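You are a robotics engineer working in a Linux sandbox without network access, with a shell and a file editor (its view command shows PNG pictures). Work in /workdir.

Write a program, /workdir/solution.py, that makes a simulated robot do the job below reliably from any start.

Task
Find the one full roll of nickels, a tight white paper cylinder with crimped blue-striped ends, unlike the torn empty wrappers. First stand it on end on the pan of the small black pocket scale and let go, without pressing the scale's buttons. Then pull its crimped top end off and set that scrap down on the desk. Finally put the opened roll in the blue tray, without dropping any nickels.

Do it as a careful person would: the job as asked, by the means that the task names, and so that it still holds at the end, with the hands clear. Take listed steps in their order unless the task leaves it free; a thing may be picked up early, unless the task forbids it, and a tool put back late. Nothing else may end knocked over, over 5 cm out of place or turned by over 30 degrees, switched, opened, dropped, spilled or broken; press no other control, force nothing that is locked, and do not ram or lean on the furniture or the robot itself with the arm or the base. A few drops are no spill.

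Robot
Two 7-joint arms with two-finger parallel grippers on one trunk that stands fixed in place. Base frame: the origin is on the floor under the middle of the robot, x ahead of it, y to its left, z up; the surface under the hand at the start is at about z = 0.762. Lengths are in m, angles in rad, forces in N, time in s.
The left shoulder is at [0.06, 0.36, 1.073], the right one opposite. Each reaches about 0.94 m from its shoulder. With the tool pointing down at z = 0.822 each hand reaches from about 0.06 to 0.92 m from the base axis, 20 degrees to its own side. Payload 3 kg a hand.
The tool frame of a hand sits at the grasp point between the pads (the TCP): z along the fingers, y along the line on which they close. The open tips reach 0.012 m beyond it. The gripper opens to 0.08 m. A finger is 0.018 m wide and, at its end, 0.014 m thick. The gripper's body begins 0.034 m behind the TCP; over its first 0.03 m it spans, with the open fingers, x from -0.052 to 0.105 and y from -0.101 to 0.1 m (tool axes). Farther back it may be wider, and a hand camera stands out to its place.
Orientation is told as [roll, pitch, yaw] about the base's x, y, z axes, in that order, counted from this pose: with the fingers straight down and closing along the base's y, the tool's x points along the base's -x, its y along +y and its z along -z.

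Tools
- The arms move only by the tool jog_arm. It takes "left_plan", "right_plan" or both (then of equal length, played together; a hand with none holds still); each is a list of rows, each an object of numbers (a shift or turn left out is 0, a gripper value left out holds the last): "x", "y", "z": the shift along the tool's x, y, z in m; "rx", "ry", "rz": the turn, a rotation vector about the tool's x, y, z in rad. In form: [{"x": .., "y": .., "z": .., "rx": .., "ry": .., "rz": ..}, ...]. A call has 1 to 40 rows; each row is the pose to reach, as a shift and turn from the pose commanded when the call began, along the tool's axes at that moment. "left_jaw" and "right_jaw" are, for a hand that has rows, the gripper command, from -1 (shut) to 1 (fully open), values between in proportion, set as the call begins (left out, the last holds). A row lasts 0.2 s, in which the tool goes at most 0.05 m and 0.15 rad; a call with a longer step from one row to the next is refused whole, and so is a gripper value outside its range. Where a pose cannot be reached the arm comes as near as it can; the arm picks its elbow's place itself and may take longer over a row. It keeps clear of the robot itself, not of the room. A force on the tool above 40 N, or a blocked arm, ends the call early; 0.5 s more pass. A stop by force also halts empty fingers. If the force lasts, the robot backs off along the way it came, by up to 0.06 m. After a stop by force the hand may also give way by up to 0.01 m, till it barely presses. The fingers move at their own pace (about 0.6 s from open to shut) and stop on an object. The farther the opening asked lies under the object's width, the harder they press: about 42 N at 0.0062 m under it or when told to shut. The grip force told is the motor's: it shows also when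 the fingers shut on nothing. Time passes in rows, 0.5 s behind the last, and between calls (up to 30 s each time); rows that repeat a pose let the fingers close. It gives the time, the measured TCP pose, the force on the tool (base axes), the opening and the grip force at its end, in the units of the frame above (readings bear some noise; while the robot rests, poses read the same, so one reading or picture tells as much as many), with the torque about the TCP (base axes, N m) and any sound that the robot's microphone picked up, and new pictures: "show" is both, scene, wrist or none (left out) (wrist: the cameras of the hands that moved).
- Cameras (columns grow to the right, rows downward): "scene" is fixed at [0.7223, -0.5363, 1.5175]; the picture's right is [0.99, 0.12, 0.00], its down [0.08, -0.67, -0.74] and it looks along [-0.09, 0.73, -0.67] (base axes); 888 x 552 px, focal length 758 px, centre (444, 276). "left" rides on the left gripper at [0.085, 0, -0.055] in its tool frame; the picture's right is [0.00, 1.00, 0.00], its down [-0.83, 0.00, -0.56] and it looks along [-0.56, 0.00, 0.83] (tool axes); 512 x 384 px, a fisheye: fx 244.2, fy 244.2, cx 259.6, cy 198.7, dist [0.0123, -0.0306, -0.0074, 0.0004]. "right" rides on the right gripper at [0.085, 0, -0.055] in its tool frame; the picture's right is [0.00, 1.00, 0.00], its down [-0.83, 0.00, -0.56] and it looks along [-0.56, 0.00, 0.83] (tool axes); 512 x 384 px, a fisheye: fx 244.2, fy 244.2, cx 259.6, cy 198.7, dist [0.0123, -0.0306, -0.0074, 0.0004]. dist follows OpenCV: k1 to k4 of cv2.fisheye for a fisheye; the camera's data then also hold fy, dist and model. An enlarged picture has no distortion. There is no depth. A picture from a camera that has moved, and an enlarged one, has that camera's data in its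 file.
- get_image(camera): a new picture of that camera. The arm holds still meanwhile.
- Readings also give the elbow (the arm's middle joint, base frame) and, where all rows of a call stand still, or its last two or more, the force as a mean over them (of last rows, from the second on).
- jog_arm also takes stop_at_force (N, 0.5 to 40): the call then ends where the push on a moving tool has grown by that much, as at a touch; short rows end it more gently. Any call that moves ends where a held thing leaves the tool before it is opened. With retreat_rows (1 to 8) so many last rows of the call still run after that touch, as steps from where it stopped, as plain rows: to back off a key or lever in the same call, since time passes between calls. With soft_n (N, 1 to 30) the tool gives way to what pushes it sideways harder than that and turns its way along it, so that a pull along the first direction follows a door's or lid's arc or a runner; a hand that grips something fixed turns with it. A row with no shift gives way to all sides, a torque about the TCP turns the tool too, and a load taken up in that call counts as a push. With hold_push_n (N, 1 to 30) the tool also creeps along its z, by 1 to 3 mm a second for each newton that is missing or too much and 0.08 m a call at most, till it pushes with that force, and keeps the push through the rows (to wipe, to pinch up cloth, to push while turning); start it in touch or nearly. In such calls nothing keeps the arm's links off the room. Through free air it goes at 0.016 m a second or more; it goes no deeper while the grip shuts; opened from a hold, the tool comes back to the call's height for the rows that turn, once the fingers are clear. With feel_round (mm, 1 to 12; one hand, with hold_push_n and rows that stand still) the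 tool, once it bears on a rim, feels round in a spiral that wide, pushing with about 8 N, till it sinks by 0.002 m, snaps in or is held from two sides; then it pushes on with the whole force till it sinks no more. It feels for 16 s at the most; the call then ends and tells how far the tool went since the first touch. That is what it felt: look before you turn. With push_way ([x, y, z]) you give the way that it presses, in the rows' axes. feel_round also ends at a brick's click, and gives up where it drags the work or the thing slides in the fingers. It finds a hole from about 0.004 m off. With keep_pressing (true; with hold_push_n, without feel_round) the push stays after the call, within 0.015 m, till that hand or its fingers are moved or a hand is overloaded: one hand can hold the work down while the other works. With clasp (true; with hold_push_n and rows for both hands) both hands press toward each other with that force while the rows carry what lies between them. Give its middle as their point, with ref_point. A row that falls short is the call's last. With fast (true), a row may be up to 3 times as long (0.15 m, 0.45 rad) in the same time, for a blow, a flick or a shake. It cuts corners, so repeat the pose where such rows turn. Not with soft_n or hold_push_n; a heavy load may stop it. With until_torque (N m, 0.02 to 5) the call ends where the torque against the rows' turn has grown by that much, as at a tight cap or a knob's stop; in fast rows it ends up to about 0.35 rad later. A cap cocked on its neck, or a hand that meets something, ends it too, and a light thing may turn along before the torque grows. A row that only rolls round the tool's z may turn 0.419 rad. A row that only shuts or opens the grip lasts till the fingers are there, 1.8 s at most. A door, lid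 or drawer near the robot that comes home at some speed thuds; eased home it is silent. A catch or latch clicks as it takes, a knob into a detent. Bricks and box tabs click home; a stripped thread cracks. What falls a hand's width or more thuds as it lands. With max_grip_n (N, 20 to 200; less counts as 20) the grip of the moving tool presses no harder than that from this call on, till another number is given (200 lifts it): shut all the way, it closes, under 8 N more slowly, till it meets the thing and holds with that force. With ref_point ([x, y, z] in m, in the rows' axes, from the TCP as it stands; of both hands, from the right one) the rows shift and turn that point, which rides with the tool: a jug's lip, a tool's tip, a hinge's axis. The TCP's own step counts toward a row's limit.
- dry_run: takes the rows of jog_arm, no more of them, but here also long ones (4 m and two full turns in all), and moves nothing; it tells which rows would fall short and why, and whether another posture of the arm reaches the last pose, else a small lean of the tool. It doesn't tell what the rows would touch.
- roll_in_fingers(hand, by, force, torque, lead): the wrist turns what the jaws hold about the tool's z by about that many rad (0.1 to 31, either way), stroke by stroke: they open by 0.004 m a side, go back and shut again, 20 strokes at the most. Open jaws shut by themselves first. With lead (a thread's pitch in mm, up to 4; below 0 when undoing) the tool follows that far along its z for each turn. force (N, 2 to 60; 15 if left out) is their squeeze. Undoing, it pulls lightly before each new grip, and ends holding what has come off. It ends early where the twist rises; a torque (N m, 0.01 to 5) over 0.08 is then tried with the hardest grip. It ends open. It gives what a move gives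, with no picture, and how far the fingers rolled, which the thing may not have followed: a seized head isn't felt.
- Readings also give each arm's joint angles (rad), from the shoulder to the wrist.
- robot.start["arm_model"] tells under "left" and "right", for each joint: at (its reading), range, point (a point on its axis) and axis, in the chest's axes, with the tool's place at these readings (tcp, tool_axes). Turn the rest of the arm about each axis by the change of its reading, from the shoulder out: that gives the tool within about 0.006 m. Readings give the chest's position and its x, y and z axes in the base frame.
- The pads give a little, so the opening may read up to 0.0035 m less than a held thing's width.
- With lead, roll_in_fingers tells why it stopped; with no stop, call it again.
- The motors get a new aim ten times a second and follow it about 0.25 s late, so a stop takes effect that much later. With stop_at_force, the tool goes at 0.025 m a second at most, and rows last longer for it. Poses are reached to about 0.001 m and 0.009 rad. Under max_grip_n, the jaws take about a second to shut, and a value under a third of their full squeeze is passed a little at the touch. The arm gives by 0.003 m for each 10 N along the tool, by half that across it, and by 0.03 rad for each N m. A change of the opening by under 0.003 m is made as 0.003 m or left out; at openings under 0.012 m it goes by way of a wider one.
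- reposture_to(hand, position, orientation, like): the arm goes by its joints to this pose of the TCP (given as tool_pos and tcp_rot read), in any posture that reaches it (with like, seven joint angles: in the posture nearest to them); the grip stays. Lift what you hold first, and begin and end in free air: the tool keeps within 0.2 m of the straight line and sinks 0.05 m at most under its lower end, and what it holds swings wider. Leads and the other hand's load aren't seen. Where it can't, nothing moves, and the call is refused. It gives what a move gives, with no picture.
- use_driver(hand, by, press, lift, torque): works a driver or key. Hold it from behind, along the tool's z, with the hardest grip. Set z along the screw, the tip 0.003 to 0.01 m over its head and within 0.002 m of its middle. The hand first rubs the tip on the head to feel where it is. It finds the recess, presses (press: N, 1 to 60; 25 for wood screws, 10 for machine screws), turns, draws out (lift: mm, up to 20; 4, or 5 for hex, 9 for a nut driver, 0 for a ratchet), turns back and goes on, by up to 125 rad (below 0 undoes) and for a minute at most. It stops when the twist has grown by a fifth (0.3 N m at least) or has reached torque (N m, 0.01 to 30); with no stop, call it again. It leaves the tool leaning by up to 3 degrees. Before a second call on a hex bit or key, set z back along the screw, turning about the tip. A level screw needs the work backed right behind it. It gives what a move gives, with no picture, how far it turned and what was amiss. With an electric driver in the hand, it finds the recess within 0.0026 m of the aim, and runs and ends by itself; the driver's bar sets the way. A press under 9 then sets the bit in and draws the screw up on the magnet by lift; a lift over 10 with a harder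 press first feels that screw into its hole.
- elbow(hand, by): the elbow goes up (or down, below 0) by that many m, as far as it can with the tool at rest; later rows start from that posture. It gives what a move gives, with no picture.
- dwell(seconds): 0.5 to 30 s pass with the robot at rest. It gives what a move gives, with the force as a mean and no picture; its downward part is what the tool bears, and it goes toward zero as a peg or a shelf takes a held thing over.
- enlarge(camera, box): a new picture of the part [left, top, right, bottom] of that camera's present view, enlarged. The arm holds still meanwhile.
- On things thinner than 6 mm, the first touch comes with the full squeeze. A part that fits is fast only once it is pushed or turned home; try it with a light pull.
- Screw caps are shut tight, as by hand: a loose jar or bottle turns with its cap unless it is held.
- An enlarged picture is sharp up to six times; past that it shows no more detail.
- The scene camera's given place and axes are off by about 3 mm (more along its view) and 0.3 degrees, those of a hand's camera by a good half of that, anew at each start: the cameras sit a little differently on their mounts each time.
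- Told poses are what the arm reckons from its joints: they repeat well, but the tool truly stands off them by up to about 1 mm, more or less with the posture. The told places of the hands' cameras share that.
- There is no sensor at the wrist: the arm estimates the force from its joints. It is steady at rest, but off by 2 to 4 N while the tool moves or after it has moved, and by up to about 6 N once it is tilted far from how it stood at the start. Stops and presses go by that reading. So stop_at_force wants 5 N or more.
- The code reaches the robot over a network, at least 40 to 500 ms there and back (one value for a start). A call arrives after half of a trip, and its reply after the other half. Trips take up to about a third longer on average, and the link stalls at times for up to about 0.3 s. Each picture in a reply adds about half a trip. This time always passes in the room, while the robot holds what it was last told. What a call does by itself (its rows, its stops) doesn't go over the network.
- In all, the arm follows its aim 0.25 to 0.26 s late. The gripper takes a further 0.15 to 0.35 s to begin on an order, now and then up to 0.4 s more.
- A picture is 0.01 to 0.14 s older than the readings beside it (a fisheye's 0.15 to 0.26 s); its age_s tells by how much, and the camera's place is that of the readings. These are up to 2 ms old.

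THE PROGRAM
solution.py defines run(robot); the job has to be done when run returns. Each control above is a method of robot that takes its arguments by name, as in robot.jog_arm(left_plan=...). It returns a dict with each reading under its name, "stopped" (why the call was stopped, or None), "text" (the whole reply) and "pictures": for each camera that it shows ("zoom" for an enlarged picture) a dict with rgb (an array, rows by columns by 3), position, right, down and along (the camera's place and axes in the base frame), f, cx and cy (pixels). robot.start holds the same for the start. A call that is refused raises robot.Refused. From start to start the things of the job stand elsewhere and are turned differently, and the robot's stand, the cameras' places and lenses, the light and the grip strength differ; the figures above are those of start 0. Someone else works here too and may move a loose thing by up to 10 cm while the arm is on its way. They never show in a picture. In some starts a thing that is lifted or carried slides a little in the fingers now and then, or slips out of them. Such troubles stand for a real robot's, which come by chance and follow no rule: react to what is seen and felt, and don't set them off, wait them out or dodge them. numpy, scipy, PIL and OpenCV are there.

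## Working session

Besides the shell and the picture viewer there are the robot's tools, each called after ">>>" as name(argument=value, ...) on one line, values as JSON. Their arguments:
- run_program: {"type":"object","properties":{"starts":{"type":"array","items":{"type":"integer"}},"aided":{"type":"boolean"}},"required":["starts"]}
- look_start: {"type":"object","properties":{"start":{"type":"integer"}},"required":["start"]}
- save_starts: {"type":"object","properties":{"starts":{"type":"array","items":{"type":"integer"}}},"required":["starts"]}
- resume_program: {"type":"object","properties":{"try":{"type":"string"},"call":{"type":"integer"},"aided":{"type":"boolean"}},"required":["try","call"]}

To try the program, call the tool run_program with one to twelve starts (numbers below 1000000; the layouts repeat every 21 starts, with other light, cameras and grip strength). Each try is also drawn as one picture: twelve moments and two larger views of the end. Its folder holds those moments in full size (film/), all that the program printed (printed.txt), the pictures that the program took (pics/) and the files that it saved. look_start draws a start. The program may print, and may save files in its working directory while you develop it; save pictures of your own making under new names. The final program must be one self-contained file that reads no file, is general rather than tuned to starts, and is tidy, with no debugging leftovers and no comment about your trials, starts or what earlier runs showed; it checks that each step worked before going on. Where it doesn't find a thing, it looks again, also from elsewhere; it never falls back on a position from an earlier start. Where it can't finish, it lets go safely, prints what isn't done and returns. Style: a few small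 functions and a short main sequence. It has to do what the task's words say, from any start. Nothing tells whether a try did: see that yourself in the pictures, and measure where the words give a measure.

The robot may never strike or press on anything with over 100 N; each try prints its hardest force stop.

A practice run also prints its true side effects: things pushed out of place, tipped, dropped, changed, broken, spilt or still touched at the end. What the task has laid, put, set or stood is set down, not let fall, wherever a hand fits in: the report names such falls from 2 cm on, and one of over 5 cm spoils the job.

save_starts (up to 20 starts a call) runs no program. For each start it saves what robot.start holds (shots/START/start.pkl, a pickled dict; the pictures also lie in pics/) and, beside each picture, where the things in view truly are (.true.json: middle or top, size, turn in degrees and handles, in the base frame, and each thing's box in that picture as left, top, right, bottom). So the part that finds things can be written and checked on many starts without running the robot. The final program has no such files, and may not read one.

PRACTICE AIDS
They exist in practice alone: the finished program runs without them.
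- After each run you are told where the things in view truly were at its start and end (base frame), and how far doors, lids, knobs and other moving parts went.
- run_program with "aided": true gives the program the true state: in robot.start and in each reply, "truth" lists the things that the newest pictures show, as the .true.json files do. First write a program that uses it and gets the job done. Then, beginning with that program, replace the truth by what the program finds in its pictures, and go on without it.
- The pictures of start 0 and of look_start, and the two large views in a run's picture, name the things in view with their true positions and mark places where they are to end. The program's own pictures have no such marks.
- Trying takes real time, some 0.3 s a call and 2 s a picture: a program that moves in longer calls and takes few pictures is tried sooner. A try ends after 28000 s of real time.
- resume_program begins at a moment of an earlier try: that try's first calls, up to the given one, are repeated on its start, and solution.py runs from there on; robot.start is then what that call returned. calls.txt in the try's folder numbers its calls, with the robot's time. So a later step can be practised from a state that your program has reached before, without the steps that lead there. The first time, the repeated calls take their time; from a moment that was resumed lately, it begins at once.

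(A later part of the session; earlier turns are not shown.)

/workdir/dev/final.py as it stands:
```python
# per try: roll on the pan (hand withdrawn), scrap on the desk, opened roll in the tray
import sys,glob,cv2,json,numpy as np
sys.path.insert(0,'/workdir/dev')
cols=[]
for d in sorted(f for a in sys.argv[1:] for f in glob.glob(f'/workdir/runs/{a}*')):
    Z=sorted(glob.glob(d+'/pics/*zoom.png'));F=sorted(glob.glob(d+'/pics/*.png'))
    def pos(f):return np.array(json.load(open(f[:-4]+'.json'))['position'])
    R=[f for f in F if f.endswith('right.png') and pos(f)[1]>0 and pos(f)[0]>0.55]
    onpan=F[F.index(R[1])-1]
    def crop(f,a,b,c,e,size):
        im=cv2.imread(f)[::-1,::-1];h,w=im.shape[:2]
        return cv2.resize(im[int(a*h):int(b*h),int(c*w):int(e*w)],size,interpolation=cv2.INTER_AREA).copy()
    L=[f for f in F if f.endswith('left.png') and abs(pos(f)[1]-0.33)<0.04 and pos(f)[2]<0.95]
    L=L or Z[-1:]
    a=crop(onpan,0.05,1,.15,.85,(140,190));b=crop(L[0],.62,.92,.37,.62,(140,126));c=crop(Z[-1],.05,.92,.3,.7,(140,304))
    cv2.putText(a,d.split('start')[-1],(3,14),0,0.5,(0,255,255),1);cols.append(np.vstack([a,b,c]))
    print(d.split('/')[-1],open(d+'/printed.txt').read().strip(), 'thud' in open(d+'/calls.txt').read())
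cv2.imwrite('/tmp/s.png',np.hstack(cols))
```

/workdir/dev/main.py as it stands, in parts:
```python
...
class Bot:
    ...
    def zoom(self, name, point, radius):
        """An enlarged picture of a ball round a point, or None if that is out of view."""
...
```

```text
truly, at the end (base frame, m): nickel roll middle [0.551, -0.067, 0.807], turned -23.0 degrees; scale pan top [0.75, 0.17, 0.78], turned -90.0 degrees; coin tray middle [0.553, -0.07, 0.776], turned 4.0 degrees; nickel middle [0.646, -0.11, 0.763], turned -20.0 degrees; nickel middle [0.644, -0.086, 0.763], turned -15.0 degrees; nickel middle [0.648, -0.136, 0.763], turned -12.0 degrees; nickel middle [0.649, -0.163, 0.763], turned -5.0 degrees; nickel middle [0.651, -0.187, 0.763], turned -10.0 degrees; nickel middle [0.648, -0.251, 0.763], turned -90.0 degrees; scale tare button middle [0.678, 0.142, 0.775], slid to -0.0 (shut 0.0, open 0.002); crimped wrapper end middle [0.501, 0.206, 0.767], turned -25.0 degrees; scale power button middle [0.678, 0.198, 0.775], slid to -0.0 (shut 0.0, open 0.002); pocket scale middle [0.73, 0.17, 0.767], turned -90.0 degrees; large loupe lens middle [0.734, -0.287, 0.771], turned to -145.0 degrees (shut 0.0, open -170.0); scale pan middle [0.75, 0.17, 0.779], slid to 0.0 (shut 0.0, open 0.003); folding loupe middle [0.72, -0.319, 0.771], turned -90.0 degrees
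truly, parts that move: focus ring turns from 0 (shut) to 180 (open) degrees: 0 at the start, 0 to 0 on the way, 0 at the end; scale power button slides from 0 (shut) to 2 (open) mm: -0 at the start, -0 to -0 on the way, -0 at the end; small loupe lens turns from 0 (shut) to -170 (open) degrees: -0 at the start, -0 to -0 on the way, -0 at the end; scale tare button slides from 0 (shut) to 2 (open) mm: -0 at the start, -0 to -0 on the way, -0 at the end; large loupe lens turns from 0 (shut) to -170 (open) degrees: -145 at the start, -145 to -145 on the way, -145 at the end; coin case lid turns from 0 (shut) to 105 (open) degrees: -0 at the start, -0 to -0 on the way, -0 at the end; scale pan slides from 0 (shut) to 3 (open) mm: 0 at the start, 0 to 2.9 on the way, 0 at the end; microscope power button slides from 0 (shut) to 2 (open) mm: -0 at the start, -0 to -0 on the way, -0 at the end
Done.

start 354727: the program ran to its end; ended at 104 s after 71 calls; force stops 0; side effects: none; picture: runs/065_start354727/film.png
truly, at the start (base frame, m): nickel roll middle [0.873, -0.057, 0.803], turned -90.0 degrees; scale pan top [0.75, 0.17, 0.78], turned -90.0 degrees; coin tray middle [0.547, -0.036, 0.776], turned -70.0 degrees; nickel middle [0.651, -0.187, 0.763], turned -10.0 degrees; nickel middle [0.648, -0.251, 0.763], turned -90.0 degrees; nickel middle [0.649, -0.163, 0.763], turned -5.0 degrees; nickel middle [0.648, -0.136, 0.763], turned -12.0 degrees; nickel middle [0.646, -0.11, 0.763], turned -20.0 degrees; scale power button middle [0.678, 0.198, 0.775], slid to -0.0 (shut 0.0, open 0.002); nickel middle [0.65, -0.31, 0.763], turned -80.0 degrees; scale tare button middle [0.678, 0.142, 0.775], slid to -0.0 (shut 0.0, open 0.002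); nickel middle [0.644, -0.086, 0.763], turned -15.0 degrees; nickel middle [0.65, -0.377, 0.763], turned -100.0 degrees; small loupe lens middle [0.713, -0.328, 0.771], turned to -0.0 degrees (shut 0.0, open -170.0); folding loupe middle [0.72, -0.319, 0.771], turned -90.0 degrees; large loupe lens middle [0.734, -0.287, 0.771], turned to -145.0 degrees (shut 0.0, open -170.0)
truly, at the end (base frame, m): nickel roll middle [0.545, -0.028, 0.807], turned -22.0 degrees; scale pan top [0.75, 0.17, 0.78], turned -90.0 degrees; coin tray middle [0.547, -0.036, 0.776], turned -70.0 degrees; nickel middle [0.644, -0.086, 0.763], turned -15.0 degrees; nickel middle [0.646, -0.11, 0.763], turned -20.0 degrees; nickel middle [0.648, -0.136, 0.763], turned -12.0 degrees; nickel middle [0.649, -0.163, 0.763], turned -5.0 degrees; nickel middle [0.651, -0.187, 0.763], turned -10.0 degrees; crimped wrapper end middle [0.5, 0.204, 0.767], turned -22.0 degrees; scale tare button middle [0.678, 0.142, 0.775], slid to -0.0 (shut 0.0, open 0.002); nickel middle [0.648, -0.251, 0.763], turned -90.0 degrees; scale power button middle [0.678, 0.198, 0.775], slid to -0.0 (shut 0.0, open 0.002); pocket scale middle [0.73, 0.17, 0.767], turned -90.0 degrees; scale pan middle [0.75, 0.17, 0.779], slid to 0.0 (shut 0.0, open 0.003); nickel middle [0.65, -0.31, 0.763], turned -80.0 degrees; large loupe lens middle [0.734, -0.287, 0.771], turned to -145.0 degrees (shut 0.0, open -170.0)
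truly, parts that move: scale power button slides from 0 (shut) to 2 (open) mm: -0 at the start, -0 to -0 on the way, -0 at the end; scale tare button slides from 0 (shut) to 2 (open) mm: -0 at the start, -0 to -0 on the way, -0 at the end; small loupe lens turns from 0 (shut) to -170 (open) degrees: -0 at the start, -0 to -0 on the way, -0 at the end; large loupe lens turns from 0 (shut) to -170 (open) degrees: -145 at the start, -145 to -145 on the way, -145 at the end; coin case lid turns from 0 (shut) to 105 (open) degrees: -0 at the start, -0 to -0 on the way, -0 at the end; focus ring turns from 0 (shut) to 180 (open) degrees: 0 at the start, 0 to 0 on the way, 0 at the end; scale pan slides from 0 (shut) to 3 (open) mm: 0 at the start, 0 to 2.8 on the way, 0 at the end; microscope power button slides from 0 (shut) to 2 (open) mm: -0 at the start, -0 to -0 on the way, -0 at the end
Done.

start 652571: the program ran to its end; ended at 94 s after 71 calls; force stops 0; side effects: none; picture: runs/065_start652571/film.png
truly, at the start (base frame, m): nickel roll middle [0.873, -0.057, 0.803], turned -90.0 degrees; scale pan top [0.75, 0.17, 0.78], turned -90.0 degrees; coin tray middle [0.545, -0.056, 0.776], turned -104.0 degrees; focus ring middle [0.788, 0.34, 0.896], turned to 0.0 degrees (shut 0.0, open 180.0); coin microscope middle [0.8, 0.34, 0.896], turned -90.0 degrees; nickel middle [0.651, -0.187, 0.763], turned -10.0 degrees; nickel middle [0.649, -0.163, 0.763], turned -5.0 degrees; nickel middle [0.648, -0.251, 0.763], turned -90.0 degrees; nickel middle [0.648, -0.136, 0.763], turned -12.0 degrees; scale power button middle [0.678, 0.198, 0.775], slid to -0.0 (shut 0.0, open 0.002); nickel middle [0.646, -0.11, 0.763], turned -20.0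 degrees; microscope power button middle [0.742, 0.285, 0.777], slid to -0.0 (shut 0.0, open 0.002); nickel middle [0.644, -0.086, 0.763], turned -15.0 degrees; nickel middle [0.65, -0.31, 0.763], turned -80.0 degrees; scale tare button middle [0.678, 0.142, 0.775], slid to -0.0 (shut 0.0, open 0.002); coin case lid middle [0.569, 0.485, 0.785], turned to -0.0 degrees (shut 0.0, open 105.0)
truly, at the end (base frame, m): nickel roll middle [0.543, -0.051, 0.807], turned -21.0 degrees; scale pan top [0.75, 0.17, 0.78], turned -90.0 degrees; coin tray middle [0.545, -0.056, 0.776], turned -104.0 degrees; nickel middle [0.644, -0.086, 0.763], turned -15.0 degrees; nickel middle [0.646, -0.11, 0.763], turned -20.0 degrees; nickel middle [0.648, -0.136, 0.763], turned -12.0 degrees; nickel middle [0.649, -0.163, 0.763], turned -5.0 degrees; nickel middle [0.651, -0.187, 0.763], turned -10.0 degrees; crimped wrapper end middle [0.5, 0.202, 0.767], turned -21.0 degrees; nickel middle [0.648, -0.251, 0.763], turned -90.0 degrees; scale tare button middle [0.678, 0.142, 0.775], slid to -0.0 (shut 0.0, open 0.002); scale power button middle [0.678, 0.198, 0.775], slid to -0.0 (shut 0.0, open 0.002); pocket scale middle [0.73, 0.17, 0.767], turned -90.0 degrees; scale pan middle [0.75, 0.17, 0.779], slid to 0.0 (shut 0.0, open 0.003); large loupe lens middle [0.734, -0.287, 0.771], turned to -145.0 degrees (shut 0.0, open -170.0); folding loupe middle [0.72, -0.319, 0.771], turned -90.0 degrees
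truly, parts that move: focus ring turns from 0 (shut) to 180 (open) degrees: 0 at the start, 0 to 0 on the way, 0 at the end; scale power button slides from 0 (shut) to 2 (open) mm: -0 at the start, -0 to -0 on the way, -0 at the end; microscope power button slides from 0 (shut) to 2 (open) mm: -0 at the start, -0 to -0 on the way, -0 at the end; scale tare button slides from 0 (shut) to 2 (open) mm: -0 at the start, -0 to -0 on the way, -0 at the end; coin case lid turns from 0 (shut) to 105 (open) degrees: -0 at the start, -0 to -0 on the way, -0 at the end; scale pan slides from 0 (shut) to 3 (open) mm: 0 at the start, 0 to 2.7 on the way, 0 at the end; large loupe lens turns from 0 (shut) to -170 (open) degrees: -145 at the start, -145 to -145 on the way, -145 at the end
Done.

start 697953: the program ran to its end; ended at 113 s after 71 calls; force stops 0; side effects: none; picture: runs/065_start697953/film.png
truly, at the start (base frame, m): nickel roll middle [0.873, -0.057, 0.803], turned -90.0 degrees; scale pan top [0.75, 0.17, 0.78], turned -90.0 degrees; coin tray middle [0.557, -0.195, 0.776], turned -73.0 degrees; nickel middle [0.65, -0.31, 0.763], turned -80.0 degrees; nickel middle [0.65, -0.377, 0.763], turned -100.0 degrees; nickel middle [0.648, -0.251, 0.763], turned -90.0 degrees; nickel middle [0.649, -0.4, 0.763], turned -75.0 degrees; small loupe lens middle [0.713, -0.328, 0.771], turned to -0.0 degrees (shut 0.0, open -170.0); folding loupe middle [0.72, -0.319, 0.771], turned -90.0 degrees; nickel middle [0.649, -0.423, 0.763], turned -85.0 degrees; large loupe lens middle [0.734, -0.287, 0.771], turned to -145.0 degrees (shut 0.0, open -170.0); nickel middle [0.651, -0.187, 0.763], turned -10.0 degrees; nickel middle [0.653, -0.478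, 0.763], turned -90.0 degrees; nickel middle [0.649, -0.163, 0.763], turned -5.0 degrees; nickel middle [0.653, -0.501, 0.763], turned -110.0 degrees; nickel middle [0.648, -0.136, 0.763], turned -12.0 degrees
truly, at the end (base frame, m): nickel roll middle [0.557, -0.189, 0.807], turned -22.0 degrees; scale pan top [0.75, 0.17, 0.78], turned -90.0 degrees; coin tray middle [0.557, -0.195, 0.776], turned -72.0 degrees; nickel middle [0.648, -0.251, 0.763], turned -90.0 degrees; nickel middle [0.651, -0.187, 0.763], turned -10.0 degrees; nickel middle [0.65, -0.31, 0.763], turned -80.0 degrees; nickel middle [0.649, -0.163, 0.763], turned -5.0 degrees; nickel middle [0.648, -0.136, 0.763], turned -12.0 degrees; nickel middle [0.646, -0.11, 0.763], turned -20.0 degrees; small loupe lens middle [0.713, -0.328, 0.771], turned to -0.0 degrees (shut 0.0, open -170.0); nickel middle [0.644, -0.086, 0.763], turned -15.0 degrees; folding loupe middle [0.72, -0.319, 0.771], turned -90.0 degrees; large loupe lens middle [0.734, -0.287, 0.771], turned to -145.0 degrees (shut 0.0, open -170.0); scale tare button middle [0.678, 0.142, 0.775], slid to -0.0 (shut 0.0, open 0.002); crimped wrapper end middle [0.499, 0.205, 0.767], turned -22.0 degrees; torn coin wrapper middle [0.87, -0.309, 0.791], turned -90.0 degrees
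truly, parts that move: small loupe lens turns from 0 (shut) to -170 (open) degrees: -0 at the start, -0 to -0 on the way, -0 at the end; large loupe lens turns from 0 (shut) to -170 (open) degrees: -145 at the start, -145 to -145 on the way, -145 at the end; coin case lid turns from 0 (shut) to 105 (open) degrees: -0 at the start, -0 to -0 on the way, -0 at the end; focus ring turns from 0 (shut) to 180 (open) degrees: 0 at the start, 0 to 0 on the way, 0 at the end; scale power button slides from 0 (shut) to 2 (open) mm: -0 at the start, -0 to -0 on the way, -0 at the end; scale pan slides from 0 (shut) to 3 (open) mm: 0 at the start, 0 to 2.9 on the way, 0 at the end; scale tare button slides from 0 (shut) to 2 (open) mm: -0 at the start, -0 to -0 on the way, -0 at the end; microscope power button slides from 0 (shut) to 2 (open) mm: -0 at the start, -0 to -0 on the way, -0 at the end
Done.

start 476950: the program ran to its end; ended at 96 s after 71 calls; force stops 0; side effects: none; picture: runs/065_start476950/film.png
truly, at the start (base frame, m): nickel roll middle [0.873, -0.006, 0.803], turned -90.0 degrees; scale pan top [0.75, 0.22, 0.78], turned -90.0 degrees; coin tray middle [0.54, -0.063, 0.776], turned 87.0 degrees; focus ring middle [0.788, 0.39, 0.896], turned to 0.0 degrees (shut 0.0, open 180.0); scale power button middle [0.678, 0.248, 0.775], slid to -0.0 (shut 0.0, open 0.002); scale tare button middle [0.678, 0.192, 0.775], slid to -0.0 (shut 0.0, open 0.002); nickel middle [0.648, -0.201, 0.763], turned -90.0 degrees; coin microscope middle [0.8, 0.39, 0.896], turned -90.0 degrees; nickel middle [0.651, -0.26, 0.763], turned -80.0 degrees; microscope power button middle [0.742, 0.335, 0.777], slid to -0.0 (shut 0.0, open 0.002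); nickel middle [0.651, -0.137, 0.763], turned -10.0 degrees; scale pan middle [0.75, 0.22, 0.779], slid to 0.0 (shut 0.0, open 0.003); pocket scale middle [0.73, 0.22, 0.767], turned -90.0 degrees; nickel middle [0.649, -0.112, 0.763], turned -5.0 degrees; nickel middle [0.648, -0.086, 0.763], turned -12.0 degrees; nickel middle [0.65, -0.327, 0.763], turned -100.0 degrees
truly, at the end (base frame, m): nickel roll middle [0.539, -0.052, 0.806], turned -27.0 degrees; scale pan top [0.75, 0.22, 0.78], turned -90.0 degrees; coin tray middle [0.54, -0.063, 0.776], turned 87.0 degrees; nickel middle [0.648, -0.086, 0.763], turned -12.0 degrees; nickel middle [0.649, -0.112, 0.763], turned -5.0 degrees; nickel middle [0.646, -0.06, 0.763], turned -20.0 degrees; nickel middle [0.651, -0.137, 0.763], turned -10.0 degrees; nickel middle [0.644, -0.036, 0.763], turned -15.0 degrees; nickel middle [0.648, -0.201, 0.763], turned -90.0 degrees; crimped wrapper end middle [0.501, 0.2, 0.767], turned -27.0 degrees; nickel middle [0.651, -0.26, 0.763], turned -80.0 degrees; scale tare button middle [0.678, 0.192, 0.775], slid to -0.0 (shut 0.0, open 0.002); large loupe lens middle [0.734, -0.237, 0.771], turned to -145.0 degrees (shut 0.0, open -170.0); folding loupe middle [0.72, -0.269, 0.771], turned -90.0 degrees; small loupe lens middle [0.713, -0.278, 0.771], turned to -0.0 degrees (shut 0.0, open -170.0); scale power button middle [0.678, 0.248, 0.775], slid to -0.0 (shut 0.0, open 0.002)
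truly, parts that move: focus ring turns from 0 (shut) to 180 (open) degrees: 0 at the start, 0 to 0 on the way, 0 at the end; scale power button slides from 0 (shut) to 2 (open) mm: -0 at the start, -0 to -0 on the way, -0 at the end; scale tare button slides from 0 (shut) to 2 (open) mm: -0 at the start, -0 to -0 on the way, -0 at the end; microscope power button slides from 0 (shut) to 2 (open) mm: -0 at the start, -0 to -0 on the way, -0 at the end; scale pan slides from 0 (shut) to 3 (open) mm: 0 at the start, 0 to 3 on the way, 0 at the end; coin case lid turns from 0 (shut) to 105 (open) degrees: -0 at the start, -0 to -0 on the way, -0 at the end; small loupe lens turns from 0 (shut) to -170 (open) degrees: -0 at the start, -0 to -0 on the way, -0 at the end; large loupe lens turns from 0 (shut) to -170 (open) degrees: -145 at the start, -145 to -145 on the way, -145 at the end
Done.

start 508304: the program ran to its end; ended at 108 s after 71 calls; force stops 0; side effects: none; picture: runs/065_start508304/film.png
truly, at the start (base frame, m): nickel roll middle [0.873, -0.007, 0.803], turned -90.0 degrees; scale pan top [0.75, 0.22, 0.78], turned -90.0 degrees; coin tray middle [0.55, 0.029, 0.776], turned 180.0 degrees; nickel middle [0.648, -0.201, 0.763], turned -90.0 degrees; nickel middle [0.65, -0.26, 0.763], turned -80.0 degrees; nickel middle [0.651, -0.137, 0.763], turned -10.0 degrees; nickel middle [0.649, -0.113, 0.763], turned -5.0 degrees; nickel middle [0.648, -0.086, 0.763], turned -12.0 degrees; nickel middle [0.65, -0.327, 0.763], turned -100.0 degrees; nickel middle [0.646, -0.06, 0.763], turned -20.0 degrees; nickel middle [0.649, -0.35, 0.763], turned -75.0 degrees; nickel middle [0.644, -0.036, 0.763], turned -15.0 degrees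; small loupe lens middle [0.713, -0.278, 0.771], turned to -0.0 degrees (shut 0.0, open -170.0); folding loupe middle [0.72, -0.269, 0.771], turned -90.0 degrees; nickel middle [0.649, -0.373, 0.763], turned -85.0 degrees; large loupe lens middle [0.734, -0.237, 0.771], turned to -145.0 degrees (shut 0.0, open -170.0)
truly, at the end (base frame, m): nickel roll middle [0.55, 0.035, 0.807], turned -26.0 degrees; scale pan top [0.75, 0.22, 0.78], turned -90.0 degrees; coin tray middle [0.55, 0.029, 0.776], turned 180.0 degrees; nickel middle [0.644, -0.036, 0.763], turned -15.0 degrees; nickel middle [0.646, -0.06, 0.763], turned -20.0 degrees; nickel middle [0.648, -0.086, 0.763], turned -12.0 degrees; nickel middle [0.649, -0.113, 0.763], turned -5.0 degrees; crimped wrapper end middle [0.5, 0.2, 0.767], turned -26.0 degrees; nickel middle [0.651, -0.137, 0.763], turned -10.0 degrees; scale tare button middle [0.678, 0.192, 0.775], slid to -0.0 (shut 0.0, open 0.002); scale power button middle [0.678, 0.248, 0.775], slid to -0.0 (shut 0.0, open 0.002); nickel middle [0.648, -0.201, 0.763], turned -90.0 degrees; pocket scale middle [0.73, 0.22, 0.767], turned -90.0 degrees; scale pan middle [0.75, 0.22, 0.779], slid to 0.0 (shut 0.0, open 0.003); nickel middle [0.65, -0.26, 0.763], turned -80.0 degrees; microscope power button middle [0.742, 0.335, 0.777], slid to -0.0 (shut 0.0, open 0.002)
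truly, parts that move: small loupe lens turns from 0 (shut) to -170 (open) degrees: -0 at the start, -0 to -0 on the way, -0 at the end; large loupe lens turns from 0 (shut) to -170 (open) degrees: -145 at the start, -145 to -145 on the way, -145 at the end; scale power button slides from 0 (shut) to 2 (open) mm: -0 at the start, -0 to -0 on the way, -0 at the end; focus ring turns from 0 (shut) to 180 (open) degrees: 0 at the start, 0 to 0 on the way, 0 at the end; scale tare button slides from 0 (shut) to 2 (open) mm: -0 at the start, -0 to -0 on the way, -0 at the end; coin case lid turns from 0 (shut) to 105 (open) degrees: -0 at the start, -0 to -0 on the way, -0 at the end; scale pan slides from 0 (shut) to 3 (open) mm: 0 at the start, 0 to 3 on the way, 0 at the end; microscope power button slides from 0 (shut) to 2 (open) mm: -0 at the start, -0 to -0 on the way, -0 at the end
Done.

start 138558: the program ran to its end; ended at 117 s after 73 calls; force stops 0; side effects: none; picture: runs/065_start138558/film.png
truly, at the start (base frame, m): nickel roll middle [0.873, -0.057, 0.803], turned -90.0 degrees; scale pan top [0.75, 0.17, 0.78], turned -90.0 degrees; coin tray middle [0.55, -0.023, 0.776], turned -88.0 degrees; focus ring middle [0.788, 0.34, 0.896], turned to 0.0 degrees (shut 0.0, open 180.0); nickel middle [0.648, -0.251, 0.763], turned -90.0 degrees; nickel middle [0.65, -0.31, 0.763], turned -80.0 degrees; nickel middle [0.651, -0.187, 0.763], turned -10.0 degrees; small loupe lens middle [0.713, -0.328, 0.771], turned to -0.0 degrees (shut 0.0, open -170.0); folding loupe middle [0.72, -0.319, 0.771], turned -90.0 degrees; nickel middle [0.649, -0.163, 0.763], turned -5.0 degrees; large loupe lens middle [0.734, -0.287, 0.771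], turned to -145.0 degrees (shut 0.0, open -170.0); nickel middle [0.65, -0.377, 0.763], turned -100.0 degrees; coin microscope middle [0.8, 0.34, 0.896], turned -90.0 degrees; nickel middle [0.648, -0.136, 0.763], turned -12.0 degrees; nickel middle [0.649, -0.4, 0.763], turned -75.0 degrees; nickel middle [0.646, -0.11, 0.763], turned -20.0 degrees
truly, at the end (base frame, m): nickel roll middle [0.544, -0.015, 0.807], turned -22.0 degrees; scale pan top [0.75, 0.17, 0.78], turned -90.0 degrees; coin tray middle [0.55, -0.023, 0.776], turned -88.0 degrees; nickel middle [0.644, -0.086, 0.763], turned -15.0 degrees; nickel middle [0.646, -0.11, 0.763], turned -20.0 degrees; nickel middle [0.648, -0.136, 0.763], turned -12.0 degrees; nickel middle [0.649, -0.163, 0.763], turned -5.0 degrees; nickel middle [0.651, -0.187, 0.763], turned -10.0 degrees; crimped wrapper end middle [0.5, 0.202, 0.767], turned -22.0 degrees; scale tare button middle [0.678, 0.142, 0.775], slid to -0.0 (shut 0.0, open 0.002); scale power button middle [0.678, 0.198, 0.775], slid to -0.0 (shut 0.0, open 0.002); pocket scale middle [0.73, 0.17, 0.767], turned -90.0 degrees; scale pan middle [0.75, 0.17, 0.779], slid to 0.0 (shut 0.0, open 0.003); microscope power button middle [0.742, 0.285, 0.777], slid to -0.0 (shut 0.0, open 0.002); large loupe lens middle [0.734, -0.287, 0.771], turned to -145.0 degrees (shut 0.0, open -170.0); focus ring middle [0.788, 0.34, 0.896], turned to 0.0 degrees (shut 0.0, open 180.0)
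truly, parts that move: focus ring turns from 0 (shut) to 180 (open) degrees: 0 at the start, 0 to 0 on the way, 0 at the end; small loupe lens turns from 0 (shut) to -170 (open) degrees: -0 at the start, -0 to -0 on the way, -0 at the end; large loupe lens turns from 0 (shut) to -170 (open) degrees: -145 at the start, -145 to -145 on the way, -145 at the end; coin case lid turns from 0 (shut) to 105 (open) degrees: -0 at the start, -0 to -0 on the way, -0 at the end; scale power button slides from 0 (shut) to 2 (open) mm: -0 at the start, -0 to -0 on the way, -0 at the end; scale pan slides from 0 (shut) to 3 (open) mm: 0 at the start, 0 to 3 on the way, 0 at the end; scale tare button slides from 0 (shut) to 2 (open) mm: -0 at the start, -0 to -0 on the way, -0 at the end; microscope power button slides from 0 (shut) to 2 (open) mm: -0 at the start, -0 to -0 on the way, -0 at the end
Done.

start 834268: the program ran to its end; ended at 105 s after 71 calls; force stops 0; side effects: none; picture: runs/065_start834268/film.png
truly, at the start (base frame, m): nickel roll middle [0.873, -0.106, 0.803], turned -90.0 degrees; scale pan top [0.75, 0.12, 0.78], turned -90.0 degrees; coin tray middle [0.541, -0.167, 0.776], turned 3.0 degrees; focus ring middle [0.788, 0.29, 0.896], turned to 0.0 degrees (shut 0.0, open 180.0); nickel middle [0.648, -0.301, 0.763], turned -90.0 degrees; nickel middle [0.651, -0.36, 0.763], turned -80.0 degrees; nickel middle [0.651, -0.237, 0.763], turned -10.0 degrees; nickel middle [0.65, -0.427, 0.763], turned -100.0 degrees; nickel middle [0.649, -0.212, 0.763], turned -5.0 degrees; nickel middle [0.649, -0.45, 0.763], turned -75.0 degrees; scale power button middle [0.678, 0.148, 0.775], slid to -0.0 (shut 0.0, open 0.002);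 small loupe lens middle [0.713, -0.378, 0.771], turned to -0.0 degrees (shut 0.0, open -170.0); coin microscope middle [0.8, 0.29, 0.896], turned -90.0 degrees; nickel middle [0.649, -0.473, 0.763], turned -85.0 degrees; folding loupe middle [0.72, -0.369, 0.771], turned -90.0 degrees; nickel middle [0.648, -0.186, 0.763], turned -12.0 degrees
truly, at the end (base frame, m): nickel roll middle [0.539, -0.159, 0.807], turned -19.0 degrees; scale pan top [0.75, 0.12, 0.78], turned -90.0 degrees; coin tray middle [0.541, -0.167, 0.776], turned 3.0 degrees; nickel middle [0.649, -0.212, 0.763], turned -5.0 degrees; nickel middle [0.648, -0.186, 0.763], turned -12.0 degrees; nickel middle [0.651, -0.237, 0.763], turned -10.0 degrees; nickel middle [0.646, -0.16, 0.763], turned -20.0 degrees; nickel middle [0.644, -0.136, 0.763], turned -15.0 degrees; nickel middle [0.648, -0.301, 0.763], turned -90.0 degrees; nickel middle [0.651, -0.36, 0.763], turned -80.0 degrees; scale tare button middle [0.678, 0.092, 0.775], slid to -0.0 (shut 0.0, open 0.002); large loupe lens middle [0.734, -0.337, 0.771], turned to -145.0 degrees (shut 0.0, open -170.0); folding loupe middle [0.72, -0.369, 0.771], turned -90.0 degrees; small loupe lens middle [0.713, -0.378, 0.771], turned to -0.0 degrees (shut 0.0, open -170.0); nickel middle [0.65, -0.427, 0.763], turned -100.0 degrees; scale power button middle [0.678, 0.148, 0.775], slid to -0.0 (shut 0.0, open 0.002)
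truly, parts that move: focus ring turns from 0 (shut) to 180 (open) degrees: 0 at the start, 0 to 0 on the way, 0 at the end; scale power button slides from 0 (shut) to 2 (open) mm: -0 at the start, -0 to -0 on the way, -0 at the end; small loupe lens turns from 0 (shut) to -170 (open) degrees: -0 at the start, -0 to -0 on the way, -0 at the end; coin case lid turns from 0 (shut) to 105 (open) degrees: -0 at the start, -0 to -0 on the way, -0 at the end; scale pan slides from 0 (shut) to 3 (open) mm: 0 at the start, 0 to 2.1 on the way, 0 at the end; scale tare button slides from 0 (shut) to 2 (open) mm: -0 at the start, -0 to -0 on the way, -0 at the end; microscope power button slides from 0 (shut) to 2 (open) mm: -0 at the start, -0 to -0 on the way, -0 at the end; large loupe lens turns from 0 (shut) to -170 (open) degrees: -145 at the start, -145 to -145 on the way, -145 at the end
Done.

start 112163: the program ran to its end; ended at 103 s after 71 calls; force stops 0; side effects: none; picture: runs/065_start112163/film.png
truly, at the start (base frame, m): nickel roll middle [0.873, -0.057, 0.803], turned -90.0 degrees; scale pan top [0.75, 0.17, 0.78], turned -90.0 degrees; coin tray middle [0.531, -0.128, 0.776], turned 83.0 degrees; nickel middle [0.651, -0.187, 0.763], turned -10.0 degrees; nickel middle [0.649, -0.163, 0.763], turned -5.0 degrees; nickel middle [0.648, -0.136, 0.763], turned -12.0 degrees; nickel middle [0.648, -0.251, 0.763], turned -90.0 degrees; nickel middle [0.646, -0.11, 0.763], turned -20.0 degrees; nickel middle [0.644, -0.086, 0.763], turned -15.0 degrees; focus ring middle [0.788, 0.34, 0.896], turned to 0.0 degrees (shut 0.0, open 180.0); nickel middle [0.65, -0.31, 0.763], turned -80.0 degrees; large loupe lens middle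 [0.734, -0.287, 0.771], turned to -145.0 degrees (shut 0.0, open -170.0); small loupe lens middle [0.713, -0.328, 0.771], turned to -0.0 degrees (shut 0.0, open -170.0); folding loupe middle [0.72, -0.319, 0.771], turned -90.0 degrees; nickel middle [0.65, -0.377, 0.763], turned -100.0 degrees; coin microscope middle [0.8, 0.34, 0.896], turned -90.0 degrees
truly, at the end (base frame, m): nickel roll middle [0.528, -0.116, 0.806], turned -25.0 degrees; scale pan top [0.75, 0.17, 0.78], turned -90.0 degrees; coin tray middle [0.531, -0.128, 0.776], turned 83.0 degrees; nickel middle [0.649, -0.163, 0.763], turned -5.0 degrees; nickel middle [0.651, -0.187, 0.763], turned -10.0 degrees; nickel middle [0.648, -0.136, 0.763], turned -12.0 degrees; nickel middle [0.646, -0.11, 0.763], turned -20.0 degrees; nickel middle [0.648, -0.251, 0.763], turned -90.0 degrees; nickel middle [0.644, -0.086, 0.763], turned -15.0 degrees; nickel middle [0.65, -0.31, 0.763], turned -80.0 degrees; large loupe lens middle [0.734, -0.287, 0.771], turned to -145.0 degrees (shut 0.0, open -170.0); scale tare button middle [0.678, 0.142, 0.775], slid to -0.0 (shut 0.0, open 0.002); crimped wrapper end middle [0.5, 0.204, 0.767], turned -26.0 degrees; small loupe lens middle [0.713, -0.328, 0.771], turned to -0.0 degrees (shut 0.0, open -170.0); folding loupe middle [0.72, -0.319, 0.771], turned -90.0 degrees; nickel middle [0.65, -0.377, 0.763], turned -100.0 degrees
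truly, parts that move: focus ring turns from 0 (shut) to 180 (open) degrees: 0 at the start, 0 to 0 on the way, 0 at the end; large loupe lens turns from 0 (shut) to -170 (open) degrees: -145 at the start, -145 to -145 on the way, -145 at the end; small loupe lens turns from 0 (shut) to -170 (open) degrees: -0 at the start, -0 to -0 on the way, -0 at the end; coin case lid turns from 0 (shut) to 105 (open) degrees: -0 at the start, -0 to -0 on the way, -0 at the end; scale power button slides from 0 (shut) to 2 (open) mm: -0 at the start, -0 to -0 on the way, -0 at the end; scale pan slides from 0 (shut) to 3 (open) mm: 0 at the start, 0 to 3.1 on the way, 0 at the end; scale tare button slides from 0 (shut) to 2 (open) mm: -0 at the start, -0 to -0 on the way, -0 at the end; microscope power button slides from 0 (shut) to 2 (open) mm: -0 at the start, -0 to -0 on the way, -0 at the end
Done.
```

```bash
cd /workdir && python3 dev/final.py 065 && cp /tmp/s.png /tmp/final065.png && cat dev/tops.py && python3 dev/tops.py 065; ls -la /tmp/*.png | tail -5
```

```text
065_start112163 Done. False
065_start138558 Done. False
065_start212910 Done. False
065_start354727 Done. False
065_start476950 Done. False
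065_start508304 Done. False
065_start616113 Done. False
065_start637699 Done. False
065_start652571 Done. False
065_start697953 Done. False
065_start834268 Done. False
065_start855176 Done. False
import sys,glob,cv2,numpy as np
ims=[]
for d in sorted(f for a in sys.argv[1:] for f in glob.glob(f'/workdir/runs/{a}*')):
    Z=sorted(glob.glob(d+'/pics/*zoom.png'))
    if not Z: continue
    im=cv2.imread(Z[-1])[::-1,::-1];h,w=im.shape[:2]
    im=cv2.resize(im[int(.10*h):int(.52*h),int(.33*w):int(.67*w)],(130,160),interpolation=cv2.INTER_AREA).copy()
    cv2.putText(im,d.split('start')[-1],(1,156),0,0.4,(0,255,255),1);ims.append(im)
n=min(len(ims),11);ims+=[np.zeros_like(ims[0])]*(-len(ims)%n)
cv2.imwrite('/tmp/s.png',np.vstack([np.hstack(ims[i:i+n]) for i in range(0,len(ims),n)]))
-rw-r--r-- 1 agent agent 1141987 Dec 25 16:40 /tmp/f.png
-rw-r--r-- 1 agent agent 1137235 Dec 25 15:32 /tmp/f032.png
-rw-r--r-- 1 agent agent 1376959 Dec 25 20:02 /tmp/final065.png
-rw-r--r-- 1 agent agent  361382 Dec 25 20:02 /tmp/s.png
-rw-r--r-- 1 agent agent 2420542 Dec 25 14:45 /tmp/s2.png
```

View /tmp/final065.png

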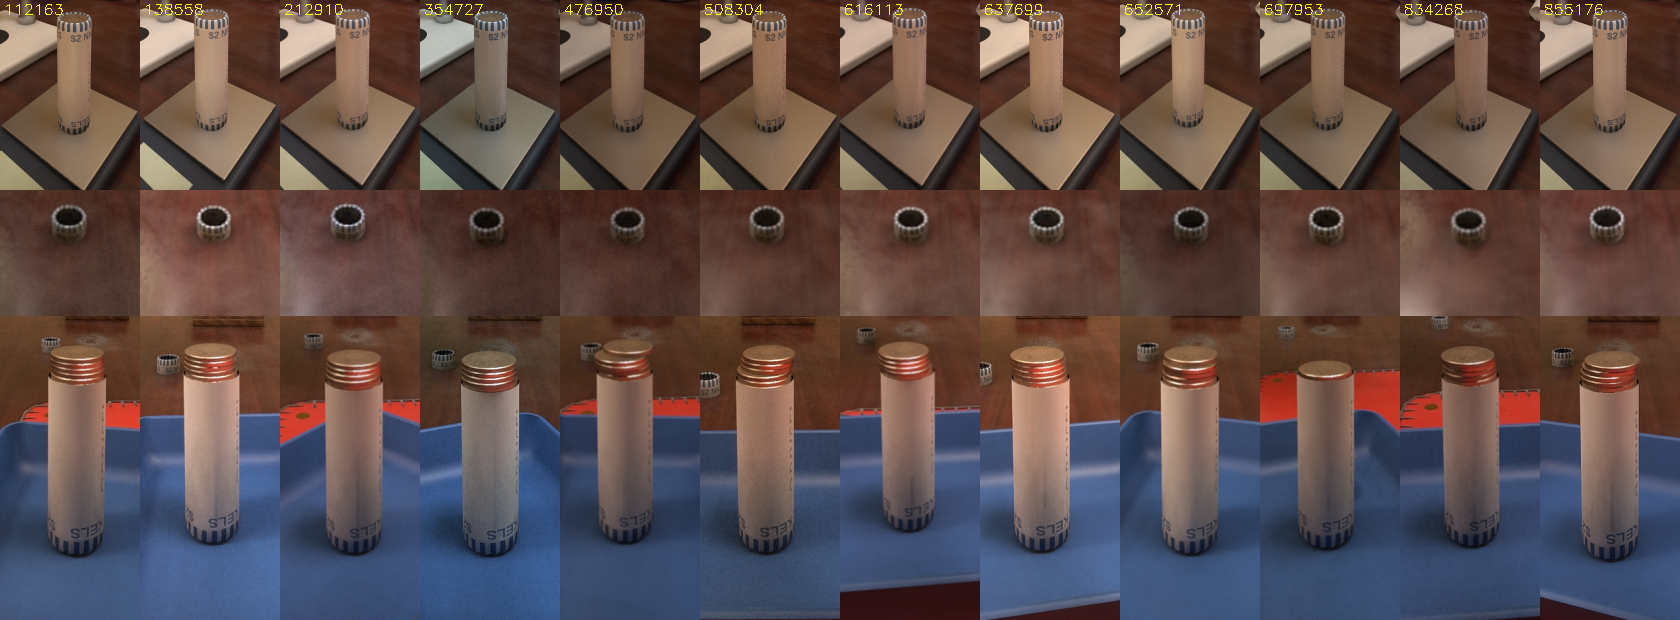

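```bash
cd /workdir && d=runs/065_start697953 && ls $d/pics | grep png && cat $d/calls.txt | cut -c1-170 | sed -n 38,75p
```

```text
000_left.png
000_right.png
000_scene.png
002_left.png
004_right.png
007_right.png
008_zoom.png
010_zoom.png
013_zoom.png
015_zoom.png
019_zoom.png
022_zoom.png
023_right.png
031_zoom.png
032_right.png
033_zoom.png
035_zoom.png
038_zoom.png
040_zoom.png
044_zoom.png
047_zoom.png
049_left.png
052_zoom.png
053_zoom.png
064_left.png
075_left.png
077_zoom.png
079_left.png
080_left.png
088_zoom.png
089_left.png
38 53.1 s enlarge
39 57.7 s jog_arm
40 58.0 s get_image
41 60.0 s jog_arm
42 60.2 s enlarge
43 60.7 s enlarge
44 62.7 s jog_arm
45 64.9 s jog_arm
46 67.2 s jog_arm
47 70.3 s jog_arm
48 71.7 s jog_arm
49 73.8 s jog_arm
50 78.5 s jog_arm
51 78.7 s get_image
52 83.2 s jog_arm
53 84.7 s jog_arm
54 85.9 s jog_arm
55 89.8 s jog_arm
56 92.2 s jog_arm
57 94.3 s jog_arm
58 95.8 s jog_arm
59 96.1 s get_image
60 97.4 s jog_arm
61 97.7 s enlarge
62 100.4 s jog_arm
63 100.6 s get_image
64 101.1 s get_image
65 102.8 s jog_arm
66 106.0 s jog_arm
67 108.6 s jog_arm
68 110.5 s jog_arm
69 111.8 s jog_arm
70 112.1 s enlarge
71 112.6 s get_image
```

```bash
cd /workdir && python3 - <<'E'
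import glob,cv2,numpy as np
d='runs/065_start697953'
F=sorted(glob.glob(d+'/pics/*.png'))[-10:]
ims=[]
for f in F:
    im=cv2.imread(f)
    if 'scene' not in f: im=im[::-1,::-1]
    im=cv2.resize(im,(340,255),interpolation=cv2.INTER_AREA).copy()
    cv2.putText(im,f.split('/')[-1],(3,14),0,0.5,(0,255,255),1);ims.append(im)
cv2.imwrite('/tmp/s.png',np.vstack([np.hstack(ims[:5]),np.hstack(ims[5:])]))
E
```

```text
(no output)
```

View /tmp/s.png

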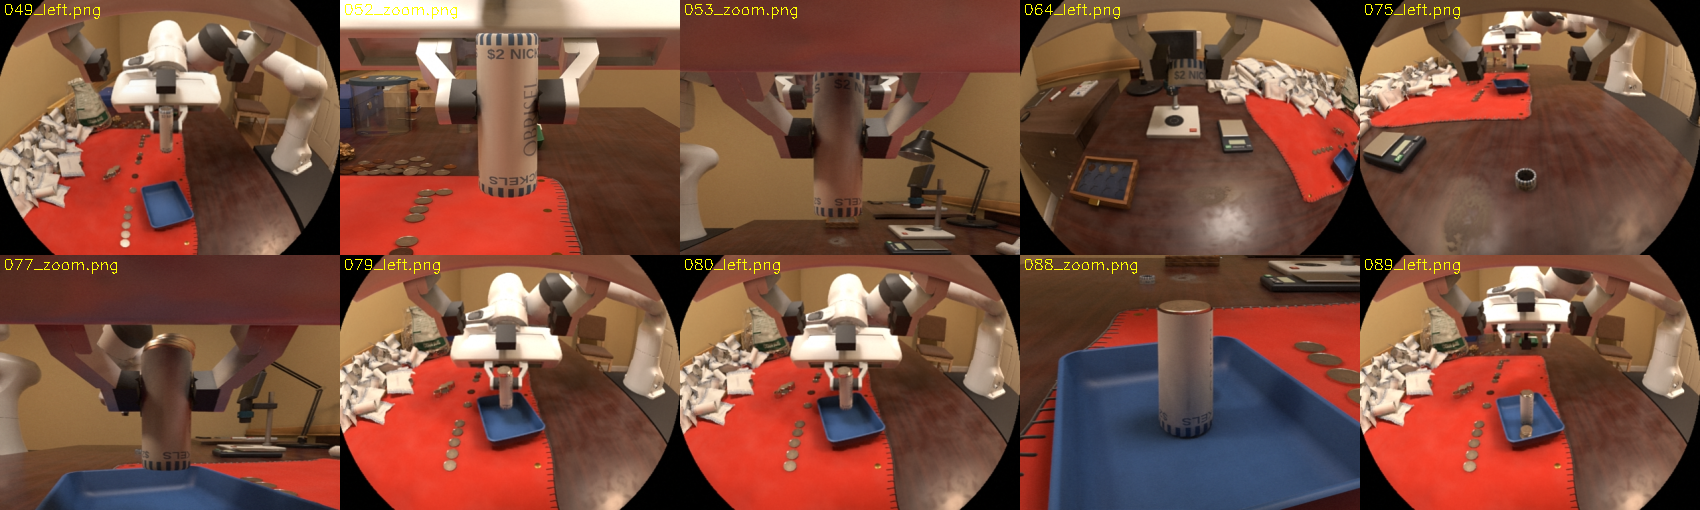

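```bash
cd /workdir && ls -t dev | head -60 | tr '\n' ' '; echo; ls runs | sed 's/_.*//' | uniq -c | tail -40 | tr '\n' ' '; echo; cat dev/fresh.py
```

```text
fresh.py exp_floor.py floor.py main_v7.py exp_film2.py exp_lag.py exp_film.py exp_b.py toy2.py toy.py exp_a3.py tops2.py lean.py exp_slot.py exp_free.py pairs.py exp_twist.py exp_side.py exp_w.py main_v6.py tops.py row.py exp_a2.py exp_watch.py shear.py exp_re.py main_v5.py final.py main.py main_v4.py harness2.py harness1.py wb3.py wb2.py wb.py main_v3.py stacks.py tail.py main_v2.py quiet.py cat.py exp_head.py main_v1.py m.png vis.py data.py m2.png exp1.py aided_lib.py sheet.py aided.py track.py lib0.py shots k2.py kin.py grid.py mont.py summ.py 
     10 026       6 027       2 028       3 029       3 030      11 031      10 032       1 033       1 034       1 035      11 036      10 037       1 038       1 039       1 040       1 041       1 042       1 043       1 044       1 045       1 046       1 047       8 048       2 049       2 050      12 051       3 052       4 053       6 054       8 055       1 056       1 057       1 058       1 059       1 060       1 061       1 062       1 063      12 064      12 065 
import sys,glob,random
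used={int(f.split('start')[-1]) for f in glob.glob('/workdir/runs/*_start*')}
a,n=int(sys.argv[1]),int(sys.argv[2]);out=[]
for k in range(a,a+n):
    while True:
        s=random.randrange(1000,47000)*21+k%21
        if s not in used: out.append(s);break
print(out)
```

```bash
cd /workdir && python3 - <<'E'
import glob,cv2,numpy as np,json
# the held, opened roll as the right camera saw it before set-down, for the last two batches
ims=[]
for d in sorted(glob.glob('runs/064*')+glob.glob('runs/065*')):
    Z=sorted(glob.glob(d+'/pics/*zoom.png'))
    im=cv2.imread(Z[-2])[::-1,::-1];h,w=im.shape[:2]
    im=cv2.resize(im[int(.22*h):int(.55*h),int(.33*w):int(.67*w)],(136,110),interpolation=cv2.INTER_AREA).copy()
    cv2.putText(im,d.split('start')[-1],(1,106),0,0.4,(0,255,255),1);ims.append(im)
cv2.imwrite('/tmp/s.png',np.vstack([np.hstack(ims[i:i+12]) for i in range(0,24,12)]))
E
```

```text
(no output)
```

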